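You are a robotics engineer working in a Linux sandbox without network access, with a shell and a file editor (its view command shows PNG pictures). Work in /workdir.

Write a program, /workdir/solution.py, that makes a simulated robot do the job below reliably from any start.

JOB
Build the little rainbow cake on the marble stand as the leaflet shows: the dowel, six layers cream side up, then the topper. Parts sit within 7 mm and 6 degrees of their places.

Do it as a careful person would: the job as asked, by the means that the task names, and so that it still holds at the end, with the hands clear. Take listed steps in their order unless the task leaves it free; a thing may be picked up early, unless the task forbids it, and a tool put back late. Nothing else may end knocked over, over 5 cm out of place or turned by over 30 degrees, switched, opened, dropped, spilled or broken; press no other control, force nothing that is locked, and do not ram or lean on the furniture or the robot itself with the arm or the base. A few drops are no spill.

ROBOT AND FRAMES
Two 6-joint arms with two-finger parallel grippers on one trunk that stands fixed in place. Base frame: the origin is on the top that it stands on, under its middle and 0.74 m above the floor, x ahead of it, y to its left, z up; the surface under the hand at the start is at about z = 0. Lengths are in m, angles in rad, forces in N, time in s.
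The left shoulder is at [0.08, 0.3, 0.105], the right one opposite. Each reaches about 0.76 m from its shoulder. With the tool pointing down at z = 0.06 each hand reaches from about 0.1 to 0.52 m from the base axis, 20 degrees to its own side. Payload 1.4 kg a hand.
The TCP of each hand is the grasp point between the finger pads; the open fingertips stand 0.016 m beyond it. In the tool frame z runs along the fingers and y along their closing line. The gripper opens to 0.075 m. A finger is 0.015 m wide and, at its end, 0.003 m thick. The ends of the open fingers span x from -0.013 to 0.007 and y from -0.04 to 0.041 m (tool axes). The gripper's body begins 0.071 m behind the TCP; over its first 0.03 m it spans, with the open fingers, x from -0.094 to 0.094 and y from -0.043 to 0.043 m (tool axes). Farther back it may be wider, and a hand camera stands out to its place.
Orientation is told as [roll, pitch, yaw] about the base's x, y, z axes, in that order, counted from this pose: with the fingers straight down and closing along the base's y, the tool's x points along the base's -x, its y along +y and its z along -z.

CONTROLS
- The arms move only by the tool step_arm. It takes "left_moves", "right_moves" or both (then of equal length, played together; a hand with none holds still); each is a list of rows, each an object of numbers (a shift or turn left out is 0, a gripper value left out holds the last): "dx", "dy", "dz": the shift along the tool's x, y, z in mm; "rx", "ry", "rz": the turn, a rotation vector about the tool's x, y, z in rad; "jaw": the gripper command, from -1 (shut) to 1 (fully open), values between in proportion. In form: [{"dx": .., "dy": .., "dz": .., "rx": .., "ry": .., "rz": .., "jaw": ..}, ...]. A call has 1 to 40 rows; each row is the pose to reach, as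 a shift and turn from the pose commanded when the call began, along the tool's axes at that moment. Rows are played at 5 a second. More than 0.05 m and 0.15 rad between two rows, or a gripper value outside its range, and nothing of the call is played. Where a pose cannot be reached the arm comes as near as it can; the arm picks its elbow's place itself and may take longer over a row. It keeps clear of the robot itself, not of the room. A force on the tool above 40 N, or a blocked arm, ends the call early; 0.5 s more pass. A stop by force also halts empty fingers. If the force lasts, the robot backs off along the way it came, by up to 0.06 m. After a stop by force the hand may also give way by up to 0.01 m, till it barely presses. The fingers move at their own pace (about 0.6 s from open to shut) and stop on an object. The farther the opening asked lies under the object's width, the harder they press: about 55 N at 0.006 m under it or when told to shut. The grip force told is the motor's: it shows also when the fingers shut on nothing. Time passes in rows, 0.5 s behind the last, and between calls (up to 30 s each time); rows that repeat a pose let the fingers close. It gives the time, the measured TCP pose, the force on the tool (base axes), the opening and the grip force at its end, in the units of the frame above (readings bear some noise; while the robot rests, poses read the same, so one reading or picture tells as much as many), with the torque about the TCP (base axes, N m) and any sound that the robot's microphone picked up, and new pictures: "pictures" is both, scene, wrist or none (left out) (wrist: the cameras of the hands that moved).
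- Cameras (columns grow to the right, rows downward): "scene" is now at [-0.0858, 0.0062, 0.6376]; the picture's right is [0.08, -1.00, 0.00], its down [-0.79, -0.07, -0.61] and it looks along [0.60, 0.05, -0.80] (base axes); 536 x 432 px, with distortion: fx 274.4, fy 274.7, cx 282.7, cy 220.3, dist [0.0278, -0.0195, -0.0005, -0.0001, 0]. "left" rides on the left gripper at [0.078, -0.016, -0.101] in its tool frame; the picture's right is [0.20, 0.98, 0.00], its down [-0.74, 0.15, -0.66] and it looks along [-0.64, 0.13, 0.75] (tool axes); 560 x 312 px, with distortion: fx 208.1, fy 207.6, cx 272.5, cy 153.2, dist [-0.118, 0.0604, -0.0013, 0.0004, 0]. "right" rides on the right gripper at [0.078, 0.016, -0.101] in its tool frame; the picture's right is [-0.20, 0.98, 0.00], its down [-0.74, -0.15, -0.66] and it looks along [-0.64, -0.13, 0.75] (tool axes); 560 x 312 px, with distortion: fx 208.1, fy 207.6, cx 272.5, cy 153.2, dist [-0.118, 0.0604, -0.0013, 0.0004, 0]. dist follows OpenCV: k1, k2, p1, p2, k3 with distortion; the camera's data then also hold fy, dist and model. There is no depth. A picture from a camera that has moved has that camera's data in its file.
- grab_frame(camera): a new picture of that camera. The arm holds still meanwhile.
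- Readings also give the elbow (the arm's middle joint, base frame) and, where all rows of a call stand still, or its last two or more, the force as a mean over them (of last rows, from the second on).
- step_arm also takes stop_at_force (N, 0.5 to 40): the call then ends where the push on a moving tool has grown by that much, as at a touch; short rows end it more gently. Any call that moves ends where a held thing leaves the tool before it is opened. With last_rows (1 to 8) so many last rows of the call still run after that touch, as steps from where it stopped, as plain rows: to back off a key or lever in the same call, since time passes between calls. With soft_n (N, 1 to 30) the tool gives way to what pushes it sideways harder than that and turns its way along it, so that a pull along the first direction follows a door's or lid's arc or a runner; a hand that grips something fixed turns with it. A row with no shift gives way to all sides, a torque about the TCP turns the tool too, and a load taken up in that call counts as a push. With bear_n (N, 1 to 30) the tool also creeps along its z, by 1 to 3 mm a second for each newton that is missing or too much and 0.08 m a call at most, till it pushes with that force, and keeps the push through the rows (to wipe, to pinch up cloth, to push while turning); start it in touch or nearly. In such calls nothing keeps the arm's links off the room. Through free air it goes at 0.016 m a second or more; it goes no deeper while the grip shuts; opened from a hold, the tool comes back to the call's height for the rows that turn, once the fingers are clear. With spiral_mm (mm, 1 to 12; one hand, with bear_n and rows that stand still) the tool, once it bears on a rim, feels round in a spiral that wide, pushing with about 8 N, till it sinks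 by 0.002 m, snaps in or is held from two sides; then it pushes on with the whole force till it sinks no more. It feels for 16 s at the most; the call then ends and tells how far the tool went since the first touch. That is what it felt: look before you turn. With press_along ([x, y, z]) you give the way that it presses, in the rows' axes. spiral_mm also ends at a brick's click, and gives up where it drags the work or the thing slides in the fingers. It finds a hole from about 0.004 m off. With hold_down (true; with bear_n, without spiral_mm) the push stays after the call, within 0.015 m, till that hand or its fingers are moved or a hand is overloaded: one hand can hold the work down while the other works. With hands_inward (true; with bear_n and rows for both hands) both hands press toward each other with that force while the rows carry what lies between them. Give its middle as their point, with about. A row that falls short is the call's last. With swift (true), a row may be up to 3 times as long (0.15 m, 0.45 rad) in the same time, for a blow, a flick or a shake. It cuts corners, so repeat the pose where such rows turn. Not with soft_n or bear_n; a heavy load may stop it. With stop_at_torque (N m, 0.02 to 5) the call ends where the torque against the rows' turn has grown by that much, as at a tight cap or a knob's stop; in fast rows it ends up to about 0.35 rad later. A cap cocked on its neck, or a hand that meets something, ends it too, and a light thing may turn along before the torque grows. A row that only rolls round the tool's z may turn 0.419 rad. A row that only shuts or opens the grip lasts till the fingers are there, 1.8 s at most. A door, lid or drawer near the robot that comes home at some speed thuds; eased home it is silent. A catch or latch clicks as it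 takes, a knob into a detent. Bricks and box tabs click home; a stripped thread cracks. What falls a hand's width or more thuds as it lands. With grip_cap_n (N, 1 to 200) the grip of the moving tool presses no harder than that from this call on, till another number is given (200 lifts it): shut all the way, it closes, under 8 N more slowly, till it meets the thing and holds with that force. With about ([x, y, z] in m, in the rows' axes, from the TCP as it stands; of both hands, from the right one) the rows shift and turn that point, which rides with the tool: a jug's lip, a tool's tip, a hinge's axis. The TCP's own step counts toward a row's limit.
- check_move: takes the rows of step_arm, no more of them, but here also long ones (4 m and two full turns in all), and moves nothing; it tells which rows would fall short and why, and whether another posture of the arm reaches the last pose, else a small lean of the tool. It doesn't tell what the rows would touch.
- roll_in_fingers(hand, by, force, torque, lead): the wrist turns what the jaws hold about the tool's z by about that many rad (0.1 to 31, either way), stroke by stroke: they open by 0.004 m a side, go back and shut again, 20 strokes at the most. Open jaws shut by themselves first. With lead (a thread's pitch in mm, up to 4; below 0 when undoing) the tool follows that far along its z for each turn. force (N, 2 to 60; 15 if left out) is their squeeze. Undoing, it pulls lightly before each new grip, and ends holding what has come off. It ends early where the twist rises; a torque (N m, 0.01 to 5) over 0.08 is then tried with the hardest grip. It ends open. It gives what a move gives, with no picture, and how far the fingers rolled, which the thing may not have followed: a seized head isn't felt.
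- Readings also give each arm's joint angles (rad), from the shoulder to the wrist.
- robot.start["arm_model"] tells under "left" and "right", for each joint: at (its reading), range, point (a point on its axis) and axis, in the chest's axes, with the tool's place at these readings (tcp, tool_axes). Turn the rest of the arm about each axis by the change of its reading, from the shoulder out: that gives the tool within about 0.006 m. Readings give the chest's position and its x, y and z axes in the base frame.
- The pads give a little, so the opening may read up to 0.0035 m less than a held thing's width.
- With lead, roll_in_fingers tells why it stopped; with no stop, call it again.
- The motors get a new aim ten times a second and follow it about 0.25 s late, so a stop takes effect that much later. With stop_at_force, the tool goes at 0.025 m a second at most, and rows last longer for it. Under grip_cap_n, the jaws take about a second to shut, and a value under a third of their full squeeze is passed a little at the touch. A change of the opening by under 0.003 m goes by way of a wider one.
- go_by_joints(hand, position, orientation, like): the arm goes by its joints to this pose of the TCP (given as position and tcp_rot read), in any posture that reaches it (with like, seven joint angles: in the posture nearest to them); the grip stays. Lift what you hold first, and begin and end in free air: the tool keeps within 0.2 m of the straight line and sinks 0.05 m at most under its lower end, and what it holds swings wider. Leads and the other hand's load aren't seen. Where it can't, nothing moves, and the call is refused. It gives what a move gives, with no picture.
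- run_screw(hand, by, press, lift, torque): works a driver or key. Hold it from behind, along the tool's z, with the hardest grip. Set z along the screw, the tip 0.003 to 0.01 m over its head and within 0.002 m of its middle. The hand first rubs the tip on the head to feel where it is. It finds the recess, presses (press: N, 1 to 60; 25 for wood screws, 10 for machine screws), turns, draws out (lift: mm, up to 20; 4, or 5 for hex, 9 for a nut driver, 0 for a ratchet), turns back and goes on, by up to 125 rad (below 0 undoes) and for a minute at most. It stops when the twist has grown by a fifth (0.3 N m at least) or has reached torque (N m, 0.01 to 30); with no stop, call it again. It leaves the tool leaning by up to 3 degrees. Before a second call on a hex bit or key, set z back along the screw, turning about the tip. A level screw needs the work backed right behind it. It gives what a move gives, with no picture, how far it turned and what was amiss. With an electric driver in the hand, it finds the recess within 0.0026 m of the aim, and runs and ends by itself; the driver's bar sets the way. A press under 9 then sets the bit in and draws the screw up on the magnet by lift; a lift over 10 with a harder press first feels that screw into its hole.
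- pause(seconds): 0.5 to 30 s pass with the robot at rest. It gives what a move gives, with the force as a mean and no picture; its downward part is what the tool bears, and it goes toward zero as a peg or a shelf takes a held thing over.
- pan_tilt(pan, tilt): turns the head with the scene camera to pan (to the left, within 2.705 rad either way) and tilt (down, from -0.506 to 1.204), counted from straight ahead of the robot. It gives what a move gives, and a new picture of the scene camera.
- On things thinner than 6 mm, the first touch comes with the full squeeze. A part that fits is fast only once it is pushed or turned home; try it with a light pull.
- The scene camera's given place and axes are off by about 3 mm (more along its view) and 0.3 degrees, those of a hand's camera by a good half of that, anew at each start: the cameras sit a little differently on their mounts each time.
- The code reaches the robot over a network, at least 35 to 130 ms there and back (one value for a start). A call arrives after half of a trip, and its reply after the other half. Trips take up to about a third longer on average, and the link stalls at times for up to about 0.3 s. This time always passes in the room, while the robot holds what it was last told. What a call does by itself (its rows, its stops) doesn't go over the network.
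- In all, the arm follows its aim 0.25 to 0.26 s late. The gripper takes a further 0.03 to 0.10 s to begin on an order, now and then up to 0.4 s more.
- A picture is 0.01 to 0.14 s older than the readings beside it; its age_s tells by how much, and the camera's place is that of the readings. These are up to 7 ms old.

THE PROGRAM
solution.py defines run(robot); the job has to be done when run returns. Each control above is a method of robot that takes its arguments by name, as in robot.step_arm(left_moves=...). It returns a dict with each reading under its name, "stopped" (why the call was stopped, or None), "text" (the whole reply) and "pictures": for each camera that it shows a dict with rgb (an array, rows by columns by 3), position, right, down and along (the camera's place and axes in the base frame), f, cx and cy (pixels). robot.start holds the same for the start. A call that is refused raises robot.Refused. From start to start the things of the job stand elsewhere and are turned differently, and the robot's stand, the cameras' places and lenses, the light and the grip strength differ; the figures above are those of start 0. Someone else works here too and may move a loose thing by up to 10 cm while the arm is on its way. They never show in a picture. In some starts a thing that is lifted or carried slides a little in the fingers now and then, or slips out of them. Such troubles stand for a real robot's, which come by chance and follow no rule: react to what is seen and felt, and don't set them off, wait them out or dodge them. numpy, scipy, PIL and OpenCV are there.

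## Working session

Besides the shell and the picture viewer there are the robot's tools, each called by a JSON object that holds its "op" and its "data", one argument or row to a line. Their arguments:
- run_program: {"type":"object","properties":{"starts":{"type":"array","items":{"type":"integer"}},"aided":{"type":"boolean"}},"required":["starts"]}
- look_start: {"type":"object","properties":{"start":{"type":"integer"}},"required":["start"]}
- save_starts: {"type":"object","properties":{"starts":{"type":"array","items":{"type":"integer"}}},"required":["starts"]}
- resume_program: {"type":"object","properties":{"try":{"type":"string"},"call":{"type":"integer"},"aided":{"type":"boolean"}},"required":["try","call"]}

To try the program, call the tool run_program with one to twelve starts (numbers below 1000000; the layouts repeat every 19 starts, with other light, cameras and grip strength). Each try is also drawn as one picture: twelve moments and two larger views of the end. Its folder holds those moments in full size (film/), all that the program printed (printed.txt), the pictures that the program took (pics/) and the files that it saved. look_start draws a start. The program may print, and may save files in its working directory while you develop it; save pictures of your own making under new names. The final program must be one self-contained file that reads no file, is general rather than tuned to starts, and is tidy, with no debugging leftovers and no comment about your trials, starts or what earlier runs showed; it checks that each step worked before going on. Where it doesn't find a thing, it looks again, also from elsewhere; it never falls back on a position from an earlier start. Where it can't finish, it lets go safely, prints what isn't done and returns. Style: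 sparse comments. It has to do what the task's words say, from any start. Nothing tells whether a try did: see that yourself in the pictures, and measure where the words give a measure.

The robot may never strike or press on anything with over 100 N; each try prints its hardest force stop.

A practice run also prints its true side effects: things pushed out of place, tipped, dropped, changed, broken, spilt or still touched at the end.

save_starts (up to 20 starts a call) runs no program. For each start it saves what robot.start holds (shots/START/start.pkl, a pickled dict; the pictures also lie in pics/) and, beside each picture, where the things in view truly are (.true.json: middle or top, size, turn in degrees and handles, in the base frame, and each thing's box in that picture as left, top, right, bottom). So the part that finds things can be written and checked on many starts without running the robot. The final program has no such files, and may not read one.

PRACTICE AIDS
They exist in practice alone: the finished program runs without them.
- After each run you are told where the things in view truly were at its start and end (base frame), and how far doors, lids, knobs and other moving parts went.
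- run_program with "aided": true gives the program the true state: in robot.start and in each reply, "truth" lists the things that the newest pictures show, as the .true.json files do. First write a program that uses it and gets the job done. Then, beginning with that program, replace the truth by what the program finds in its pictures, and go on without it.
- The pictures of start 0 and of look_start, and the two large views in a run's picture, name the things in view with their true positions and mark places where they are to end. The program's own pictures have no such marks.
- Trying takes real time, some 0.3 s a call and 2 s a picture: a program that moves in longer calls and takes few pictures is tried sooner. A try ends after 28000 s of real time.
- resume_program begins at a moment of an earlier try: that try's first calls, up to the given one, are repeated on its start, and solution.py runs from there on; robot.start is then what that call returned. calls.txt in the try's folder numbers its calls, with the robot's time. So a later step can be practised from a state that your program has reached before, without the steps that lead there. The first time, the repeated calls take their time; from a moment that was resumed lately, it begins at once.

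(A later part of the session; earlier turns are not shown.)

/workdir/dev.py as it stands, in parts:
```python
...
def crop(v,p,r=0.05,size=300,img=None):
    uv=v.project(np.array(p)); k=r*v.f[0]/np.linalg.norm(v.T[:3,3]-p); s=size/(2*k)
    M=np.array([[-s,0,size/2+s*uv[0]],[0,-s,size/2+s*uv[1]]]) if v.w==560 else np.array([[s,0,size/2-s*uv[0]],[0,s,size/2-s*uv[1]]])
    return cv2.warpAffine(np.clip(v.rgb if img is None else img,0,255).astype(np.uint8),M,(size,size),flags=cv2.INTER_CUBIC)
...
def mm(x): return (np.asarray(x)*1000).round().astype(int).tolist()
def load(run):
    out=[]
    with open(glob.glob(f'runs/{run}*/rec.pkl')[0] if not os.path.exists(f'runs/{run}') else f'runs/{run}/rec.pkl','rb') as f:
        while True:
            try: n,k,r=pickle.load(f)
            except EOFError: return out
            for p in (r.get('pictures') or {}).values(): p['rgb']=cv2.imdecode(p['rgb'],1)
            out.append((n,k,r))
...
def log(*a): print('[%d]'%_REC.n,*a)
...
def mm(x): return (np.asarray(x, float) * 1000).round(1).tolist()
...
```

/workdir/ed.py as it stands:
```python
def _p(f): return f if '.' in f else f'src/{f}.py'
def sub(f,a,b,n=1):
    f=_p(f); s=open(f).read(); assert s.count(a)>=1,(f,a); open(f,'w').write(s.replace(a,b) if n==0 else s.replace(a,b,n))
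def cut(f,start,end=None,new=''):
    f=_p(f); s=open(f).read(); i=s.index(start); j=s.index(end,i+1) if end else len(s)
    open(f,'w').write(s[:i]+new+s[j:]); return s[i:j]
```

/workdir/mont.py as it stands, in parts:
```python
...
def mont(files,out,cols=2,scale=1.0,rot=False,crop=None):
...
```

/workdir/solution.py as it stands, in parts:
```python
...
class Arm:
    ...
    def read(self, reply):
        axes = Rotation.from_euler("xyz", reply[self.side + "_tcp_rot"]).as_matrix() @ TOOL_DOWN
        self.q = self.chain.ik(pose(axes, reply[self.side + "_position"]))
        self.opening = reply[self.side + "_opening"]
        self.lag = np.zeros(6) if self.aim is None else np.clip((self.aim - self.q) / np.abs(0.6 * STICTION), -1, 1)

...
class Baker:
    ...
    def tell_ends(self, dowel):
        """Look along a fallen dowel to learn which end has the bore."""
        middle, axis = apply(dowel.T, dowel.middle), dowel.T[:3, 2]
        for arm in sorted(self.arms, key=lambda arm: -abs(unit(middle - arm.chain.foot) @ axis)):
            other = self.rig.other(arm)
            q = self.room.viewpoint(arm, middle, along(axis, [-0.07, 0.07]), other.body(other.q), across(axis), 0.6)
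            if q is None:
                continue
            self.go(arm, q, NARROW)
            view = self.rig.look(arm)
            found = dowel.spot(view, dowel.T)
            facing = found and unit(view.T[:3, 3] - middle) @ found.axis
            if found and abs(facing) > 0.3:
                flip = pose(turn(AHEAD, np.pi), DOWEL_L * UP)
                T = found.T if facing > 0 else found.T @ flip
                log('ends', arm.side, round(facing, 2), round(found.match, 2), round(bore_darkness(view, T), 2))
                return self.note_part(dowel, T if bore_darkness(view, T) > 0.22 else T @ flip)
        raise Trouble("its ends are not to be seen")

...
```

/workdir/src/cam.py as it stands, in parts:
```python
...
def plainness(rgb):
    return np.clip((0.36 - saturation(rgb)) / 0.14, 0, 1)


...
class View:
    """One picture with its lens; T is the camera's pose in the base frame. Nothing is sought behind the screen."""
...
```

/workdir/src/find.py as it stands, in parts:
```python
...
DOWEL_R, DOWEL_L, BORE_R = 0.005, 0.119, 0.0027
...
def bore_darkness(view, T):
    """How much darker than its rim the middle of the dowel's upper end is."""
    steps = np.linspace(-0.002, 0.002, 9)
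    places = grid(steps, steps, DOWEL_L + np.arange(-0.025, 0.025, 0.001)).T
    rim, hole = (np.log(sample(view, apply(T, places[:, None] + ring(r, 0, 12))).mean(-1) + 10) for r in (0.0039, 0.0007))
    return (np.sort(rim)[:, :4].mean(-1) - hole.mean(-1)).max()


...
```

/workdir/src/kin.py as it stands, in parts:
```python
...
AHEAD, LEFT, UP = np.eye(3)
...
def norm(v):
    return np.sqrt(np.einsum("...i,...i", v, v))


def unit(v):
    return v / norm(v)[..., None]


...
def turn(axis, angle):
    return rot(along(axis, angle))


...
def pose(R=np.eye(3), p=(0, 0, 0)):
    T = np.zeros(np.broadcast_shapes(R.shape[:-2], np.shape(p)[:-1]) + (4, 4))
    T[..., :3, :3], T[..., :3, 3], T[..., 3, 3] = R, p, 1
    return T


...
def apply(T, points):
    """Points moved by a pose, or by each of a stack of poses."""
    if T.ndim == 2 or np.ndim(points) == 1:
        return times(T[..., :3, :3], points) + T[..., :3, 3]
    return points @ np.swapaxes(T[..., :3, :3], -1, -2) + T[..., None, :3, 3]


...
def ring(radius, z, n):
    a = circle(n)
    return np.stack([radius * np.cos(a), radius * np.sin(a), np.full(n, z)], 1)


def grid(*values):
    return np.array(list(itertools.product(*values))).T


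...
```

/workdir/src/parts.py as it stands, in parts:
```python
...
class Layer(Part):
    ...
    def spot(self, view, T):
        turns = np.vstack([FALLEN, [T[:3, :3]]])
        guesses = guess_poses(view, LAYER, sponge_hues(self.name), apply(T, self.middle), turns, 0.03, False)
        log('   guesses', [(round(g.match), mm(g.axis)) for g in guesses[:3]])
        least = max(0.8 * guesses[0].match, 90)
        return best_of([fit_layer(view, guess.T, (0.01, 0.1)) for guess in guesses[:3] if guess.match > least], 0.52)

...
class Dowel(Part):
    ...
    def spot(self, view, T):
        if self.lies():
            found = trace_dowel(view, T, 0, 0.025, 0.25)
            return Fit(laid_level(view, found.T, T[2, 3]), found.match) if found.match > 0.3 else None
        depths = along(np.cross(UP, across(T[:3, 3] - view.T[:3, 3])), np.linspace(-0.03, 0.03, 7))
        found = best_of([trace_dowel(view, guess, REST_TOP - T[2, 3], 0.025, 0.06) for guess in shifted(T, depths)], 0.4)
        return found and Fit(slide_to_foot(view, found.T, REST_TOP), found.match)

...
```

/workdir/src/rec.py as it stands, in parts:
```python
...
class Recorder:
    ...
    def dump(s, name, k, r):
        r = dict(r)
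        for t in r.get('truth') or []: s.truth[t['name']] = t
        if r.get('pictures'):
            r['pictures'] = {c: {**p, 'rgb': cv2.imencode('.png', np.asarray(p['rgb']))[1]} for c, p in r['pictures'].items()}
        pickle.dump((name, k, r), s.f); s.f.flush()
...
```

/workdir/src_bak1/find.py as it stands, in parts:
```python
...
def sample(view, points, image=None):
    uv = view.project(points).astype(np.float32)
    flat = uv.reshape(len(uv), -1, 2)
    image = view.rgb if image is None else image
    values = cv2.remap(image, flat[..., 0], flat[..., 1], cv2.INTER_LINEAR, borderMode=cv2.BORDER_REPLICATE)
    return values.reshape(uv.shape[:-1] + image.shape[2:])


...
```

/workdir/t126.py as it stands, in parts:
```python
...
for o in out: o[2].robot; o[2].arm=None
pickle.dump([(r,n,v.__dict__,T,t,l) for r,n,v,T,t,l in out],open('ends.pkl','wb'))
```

```bash
cd /workdir && sed -n 110,135p src/parts.py; grep -n "^DOWEL\|DOWEL_L\b.*=\|BORE" src/*.py | head; cat > t127.py <<'E'
from dev import *
D=pickle.load(open('ends.pkl','rb'))
dw=Dowel('dowel',0); ims=[]; keep=[]
for r,n,vd,T,t,l in D:
    if abs(t[3]-90)>5 or '030_start54' in r: continue
    v=View.__new__(View); v.__dict__.update(vd)
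    dw.T=T
    found=dw.spot(v,T)
    if not found: print(r,n,'none'); continue
    middle=apply(T,dw.middle); facing=unit(v.T[:3,3]-middle)@found.axis
    flip=pose(turn(AHEAD,np.pi),DOWEL_L*UP)
    F=found.T if facing>0 else found.T@flip
    d=bore_darkness(v,F)
    print(r,n,l[-18:],round(found.match,2),round(d,2),mm(apply(F,dw.middle)),t, 'dist',round(norm(apply(F,DOWEL_L*UP)-v.T[:3,3]),3))
    im=crop(v,apply(F,DOWEL_L*UP),0.03,240); cv2.putText(im,f'{r[:3]}_{r[9:]} {d:.2f}',(3,15),0,.5,(255,0,0),1); ims.append(im)
    keep.append((r,n,vd,F))
pickle.dump(keep,open('ends2.pkl','wb'))
mont(ims,'v/a.png',5,1)
E
timeout 500 python3 t127.py 2>&1 | cut -c1-200
```

```text
        return found and room.rested(view, DOWEL, found)

    def spot(self, view, T):
        if self.lies():
            found = trace_dowel(view, T, 0, 0.025, 0.25)
            return Fit(laid_level(view, found.T, T[2, 3]), found.match) if found.match > 0.3 else None
        depths = along(np.cross(UP, across(T[:3, 3] - view.T[:3, 3])), np.linspace(-0.03, 0.03, 7))
        found = best_of([trace_dowel(view, guess, REST_TOP - T[2, 3], 0.025, 0.06) for guess in shifted(T, depths)], 0.4)
        return found and Fit(slide_to_foot(view, found.T, REST_TOP), found.match)

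    def track(self, view, T, reach):
        return trace_dowel(view, T, 0, reach, 0.15)

    def squared(self, hold):
        axis, (x, y, z) = hold[:3, 2], hold[:3, 3]
        return pose(swing(axis, axis * [1, 0, 1]) @ hold[:3, :3], (x, np.clip(y, -0.001, 0.001), z))

    def check(self, view, T):
        return trace_dowel(view, T, 0, 0.004, 0.01)

    def seat_miss(self, view, mouth, reach):
        miss = super().seat_miss(view, mouth + POLE * UP, reach)
        if miss is not None and trace_dowel(view, pose(p=mouth + miss - SOCKET * UP), SOCKET, 0.003, 0.03).match > 0.12:
            return miss


src/find.py:14:DOWEL_R, DOWEL_L, BORE_R = 0.005, 0.119, 0.0027
src/find.py:27:    return Lathe([(DOWEL_R, 0), (DOWEL_R, height), (BORE_R, height), (0, height)], [4, 4, 5])
src/find.py:211:BORE, BARE_TOP = (Shape([Lathe([(DOWEL_R, z), (DOWEL_R, 0), (BORE_R, 0), (0, 0)], [0, 0, 1])], [(DOWEL_R, z), (DOWEL_R, 0)])
src/find.py:213:DOWEL = Shape([Lathe([(0, 0), (DOWEL_R, 0), (DOWEL_R, DOWEL_L), (0, DOWEL_L)], [0] * 3)],
src/find.py:340:        return Fit(pose(p=fit_top(view, BORE, top.p, [0.001, 0.001, 0.0003], hidden)), top.match) if over_cream else top
029_start39 29 ht -0.81 0.94 0.11 0.99 0.11 [377.4, 105.6, 47.0] [386.0, 108.0, 47.0, 90.0, -48.0] dist 0.152
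029_start44 36 ht -0.75 1.04 0.09 1.07 0.09 [378.9, -17.7, 13.0] [372.0, -21.0, 13.0, 90.0, 154.0] dist 0.158
029_start46 38 left 0.73 1.06 0.3 1.1 0.29 [523.9, -112.9, 10.6] [520.0, -113.0, 5.0, 90.0, -1.0] dist 0.189
029_start46 47 eft 0.72 1.05 0.36 1.06 0.35 [524.7, -113.1, 10.6] [520.0, -113.0, 5.0, 90.0, -1.0] dist 0.19
029_start46 56 eft 0.74 1.06 0.34 1.1 0.35 [522.6, -112.2, 10.6] [520.0, -113.0, 5.0, 90.0, -1.0] dist 0.189
029_start48 38 ht -0.77 1.07 0.29 1.11 0.29 [349.7, -167.7, 13.0] [347.0, -174.0, 13.0, 90.0, -25.0] dist 0.152
029_start48 125 ght 0.59 1.06 0.09 1.1 0.09 [234.8, -442.1, 5.0] [232.0, -440.0, 5.0, 90.0, -31.0] dist 0.165
029_start50 40 ght -0.77 1.1 0.14 1.13 0.14 [481.4, -105.4, 7.3] [481.0, -117.0, 5.0, 90.0, -12.0] dist 0.205
029_start53 31 ht -0.84 0.99 0.15 0.8 0.15 [450.9, -18.3, 47.0] [451.0, -23.0, 47.0, 90.0, -51.0] dist 0.151
029_start53 87 ht -0.74 1.02 0.47 1.04 0.48 [322.0, 44.7, 13.0] [320.0, 43.0, 14.0, 90.0, -24.0] dist 0.158
030_start48 30 eft 0.83 0.66 0.43 0.31 0.06 [373.6, -91.8, 13.0] [367.0, -97.0, 13.0, 90.0, 41.0] dist 0.153
030_start48 108 ght 0.63 1.06 0.09 1.04 0.1 [239.6, -430.3, 5.0] [235.0, -429.0, 5.0, 90.0, 150.0] dist 0.165
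030_start49 30 eft 0.82 0.94 0.44 0.95 0.44 [244.4, -66.2, 47.0] [245.0, -62.0, 47.0, 90.0, -121.0] dist 0.153
030_start52 30 ht -0.77 1.17 0.08 1.21 0.07 [249.4, 3.2, 47.0] [248.0, 8.0, 47.0, 90.0, -2.0] dist 0.152
030_start52 48 ght -0.78 1.1 0.08 1.19 0.09 [342.8, -158.3, 13.0] [341.0, -157.0, 13.0, 90.0, -59.0] dist 0.151
039_start171 100 ight 0.7 0.98 0.32 0.99 0.32 [217.6, -462.1, 5.0] [213.0, -452.0, 5.0, 90.0, -31.0] dist 0.167
039_start175 33 eft 0.81 0.96 0.42 0.94 0.43 [367.9, -27.9, 47.0] [364.0, -28.0, 47.0, 90.0, 38.0] dist 0.155
039_start178 33 left 0.8 0.57 0.01 0.57 0.01 [329.0, 123.2, 47.0] [342.0, 97.0, 47.0, 90.0, -147.0] dist 0.151
042_start187 41 eft 0.82 0.78 0.36 0.78 0.36 [358.3, -129.5, 47.0] [354.0, -125.0, 47.0, 90.0, 12.0] dist 0.152
042_start188 48 ht -0.84 0.92 0.28 0.9 0.28 [422.9, -21.9, 47.0] [415.0, -35.0, 47.0, 90.0, -72.0] dist 0.151
```

View /workdir/v/a.png

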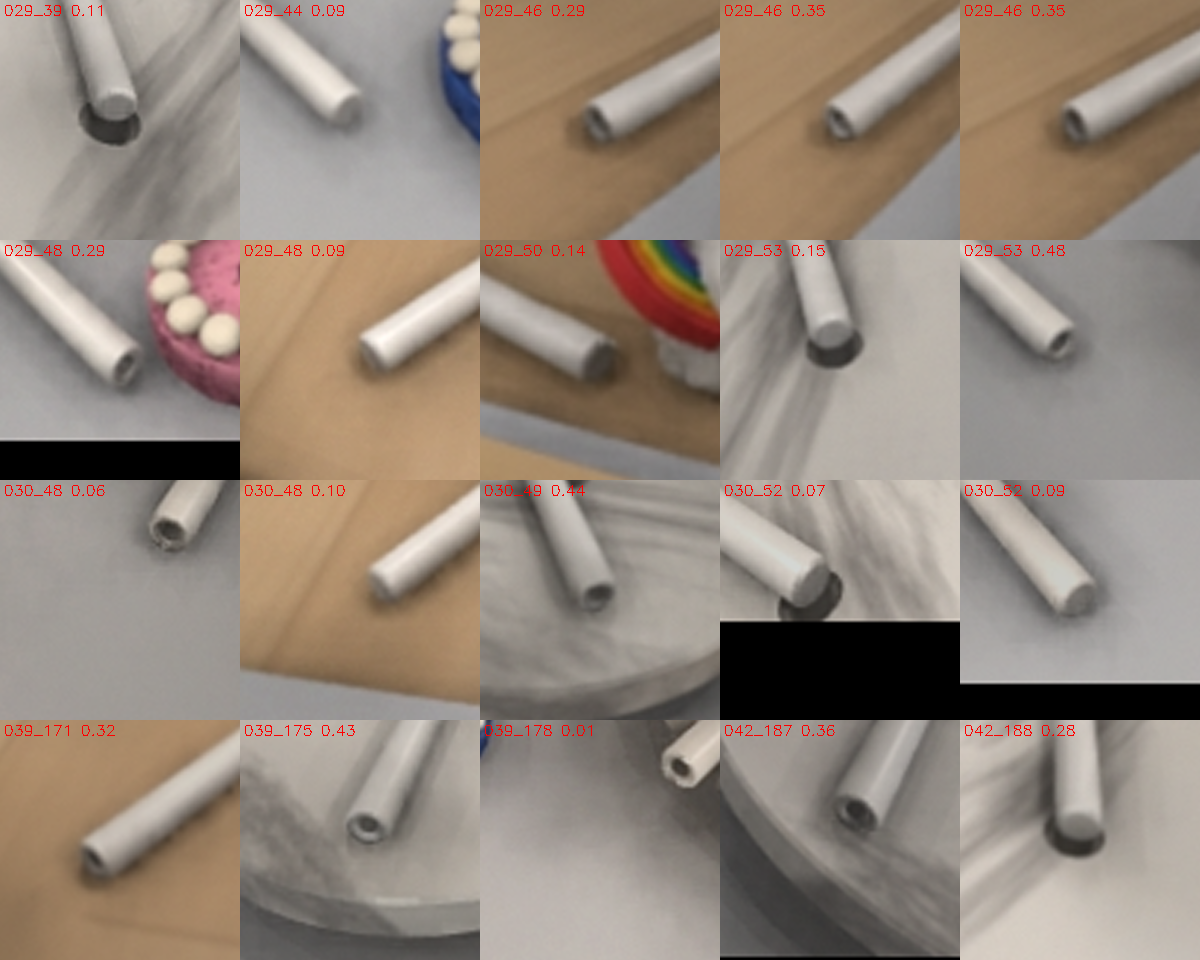

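```bash
cd /workdir && cat > t128.py <<'E'
from dev import *
D=pickle.load(open('ends2.pkl','rb'))
bore=np.array([0,0,1,1,1,1,0,0,0,1,1,0,1,0,0,1,1,1,1,0],bool)
def bd(view,T,lat,lo,hi,k,rr,n=12,plain=False):
    steps=np.arange(-lat,lat+1e-6,0.0005)
    places=grid(steps,steps,DOWEL_L+np.arange(lo,hi,0.001)).T
    rim,hole=(sample(view,apply(T,places[:,None]+ring(r,0,n))) for r in (rr,0.0007))
    s=(np.sort(np.log(rim+10).mean(-1))[:,:k].mean(-1)-np.log(hole+10).mean((-1,-2)))
    if plain: s=s*plainness(np.concatenate([rim,hole],1).mean(1))
    return s.max()
V=[]
for r,n,vd,F in D:
    v=View.__new__(View); v.__dict__.update(vd); V.append((v,F))
for args in [(0.002,-.025,.025,4,.0039),(0.003,-.045,.025,4,.0039),(0.003,-.045,.025,2,.0039),(0.003,-.045,.025,1,.0039),(0.003,-.045,.025,1,.0039,24),(0.003,-.045,.025,2,.0039,24),(0.003,-.045,.025,2,.0036,24),(0.003,-.045,.025,4,.0036,24),(0.003,-.045,.025,4,.0033,24),(0.003,-.045,.025,2,.0033,24),(0.004,-.045,.025,2,.0036,24,True)]:
    s=np.array([bd(v,F,*args) for v,F in V])
    print(args,'bore',np.sort(s[bore]).round(2)[:5],'plain',np.sort(s[~bore]).round(2)[-4:])
E
timeout 500 python3 t128.py 2>&1 | cut -c1-200; grep -n "def laid_level" -A16 src/find.py
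```

```text
(0.002, -0.025, 0.025, 4, 0.0039) bore [0.01 0.06 0.29 0.29 0.32] plain [0.11 0.14 0.15 0.28]
(0.003, -0.045, 0.025, 4, 0.0039) bore [0.29 0.29 0.32 0.35 0.36] plain [0.11 0.14 0.16 0.29]
(0.003, -0.045, 0.025, 2, 0.0039) bore [0.26 0.28 0.3  0.3  0.31] plain [0.08 0.09 0.13 0.17]
(0.003, -0.045, 0.025, 1, 0.0039) bore [0.25 0.27 0.27 0.29 0.3 ] plain [0.08 0.08 0.1  0.13]
(0.003, -0.045, 0.025, 1, 0.0039, 24) bore [0.22 0.22 0.27 0.28 0.28] plain [0.06 0.07 0.1  0.12]
(0.003, -0.045, 0.025, 2, 0.0039, 24) bore [0.23 0.24 0.27 0.29 0.29] plain [0.07 0.07 0.1  0.13]
(0.003, -0.045, 0.025, 2, 0.0036, 24) bore [0.21 0.22 0.27 0.28 0.29] plain [0.06 0.07 0.11 0.13]
(0.003, -0.045, 0.025, 4, 0.0036, 24) bore [0.25 0.25 0.28 0.3  0.31] plain [0.07 0.07 0.13 0.13]
(0.003, -0.045, 0.025, 4, 0.0033, 24) bore [0.22 0.23 0.26 0.28 0.29] plain [0.06 0.07 0.12 0.13]
(0.003, -0.045, 0.025, 2, 0.0033, 24) bore [0.19 0.2  0.25 0.26 0.27] plain [0.06 0.06 0.1  0.12]
(0.004, -0.045, 0.025, 2, 0.0036, 24, True) bore [0.21 0.22 0.27 0.28 0.29] plain [0.04 0.05 0.08 0.11]
267:def laid_level(view, T, z):
268-    """Move both ends of the dowel along their lines of sight to that height."""
269-    foot, top = view.at_height(view.project(apply(T, along(UP, [0, DOWEL_L]))), z)
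270-    R = tipped(angle_about(UP, AHEAD, top - foot), np.pi / 2, 0)
271-    return pose(R, (foot + top - DOWEL_L * R[:, 2]) / 2)
272-
273-
274-def bore_darkness(view, T):
275-    """How much darker than its rim the middle of the dowel's upper end is."""
276-    steps = np.linspace(-0.002, 0.002, 9)
277-    places = grid(steps, steps, DOWEL_L + np.arange(-0.025, 0.025, 0.001)).T
278-    rim, hole = (np.log(sample(view, apply(T, places[:, None] + ring(r, 0, 12))).mean(-1) + 10) for r in (0.0039, 0.0007))
279-    return (np.sort(rim)[:, :4].mean(-1) - hole.mean(-1)).max()
280-
281-
282-def track_layer(view, name, T, reach, loose, nod=0.0, hidden=False, spike=0.0):
283-    hues = sponge_hues(name)
```

```bash
cd /workdir && python3 - <<'E'
from ed import *
sub('find','''    steps = np.linspace(-0.002, 0.002, 9)
    places = grid(steps, steps, DOWEL_L + np.arange(-0.025, 0.025, 0.001)).T
    rim, hole = (np.log(sample(view, apply(T, places[:, None] + ring(r, 0, 12))).mean(-1) + 10) for r in (0.0039, 0.0007))
    return (np.sort(rim)[:, :4].mean(-1) - hole.mean(-1)).max()''','''    steps = np.linspace(-0.003, 0.003, 13)
    places = grid(steps, steps, DOWEL_L + np.arange(-0.045, 0.025, 0.001)).T
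    rim, hole = (np.log(sample(view, apply(T, places[:, None] + ring(r, 0, 12))).mean(-1) + 10) for r in (0.0039, 0.0007))
    return (rim.min(-1) - hole.mean(-1)).max()''')
sub('job','bore_darkness(view, T) > 0.22','bore_darkness(view, T) > 0.19')
E
python3 t127.py | awk '{print $1,$2,$8}' | tr '\n' ';'; cp -r src src_bak11; python3 final.py; wc solution.py; python3 -c "import ast;ast.parse(open('solution.py').read())"; grep -n "log(\|truth\|open(\|pickle\|traceback\|checkpoint\|trouble_hook" solution.py | grep -v "np.log" ; grep -n "#" solution.py; head -20 solution.py
```

```text
029_start39 29 0.08;029_start44 36 0.07;029_start46 38 0.25;029_start46 47 0.29;029_start46 56 0.3;029_start48 38 0.27;029_start48 125 0.06;029_start50 40 0.13;029_start53 31 0.08;029_start53 87 0.39;030_start48 30 0.49;030_start48 108 0.04;030_start49 30 0.41;030_start52 30 0.01;030_start52 48 0.06;039_start171 100 0.29;039_start175 33 0.37;039_start178 33 0.79;042_start187 41 0.27;042_start188 48 0.1;used once: ['__lt__', 'run']
2172 lines; longest 141
  2171  13694 111084 solution.py
527:# Logarithms of a sponge's colour over that of its cream, less their mean.
950:# One finger's outline in the tool's axes, y counted from its pad.
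955:# The command's lead at which each joint breaks free; the signs keep the tool's own swing small.
1144:# A picture or a pose that the numerics cannot handle counts as a failed step too.
1430:        # The cream makes a layer seem tipped a little toward the camera.
1439:    # The fingertips reach past its axis by bite; only the lesser one is to be had while it lies.
1488:    # With too little lean the cloud hides the pin from the hand's camera.
1521:# The room that each point of the hand and the links needs at a grasp: none at the fingertips.
1880:            # A fingertip that bears on the table holds the joints back.
1981:        # The topper is too small to tell its own distance from the camera.
"""Builds the rainbow cake: the dowel, six layers from purple up to red, then the topper.

One hand carries each part while the other hand's camera watches from the side.
"""
import itertools

import cv2
import numpy as np
from scipy import ndimage
from scipy.optimize import least_squares
from scipy.spatial import cKDTree
from scipy.spatial.transform import Rotation

AHEAD, LEFT, UP = np.eye(3)
TOOL_DOWN = np.diag([-1.0, 1.0, -1.0])
MOVING = [0, 1, 3, 4, 5, 6]


def norm(v):
    return np.sqrt(np.einsum("...i,...i", v, v))
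```

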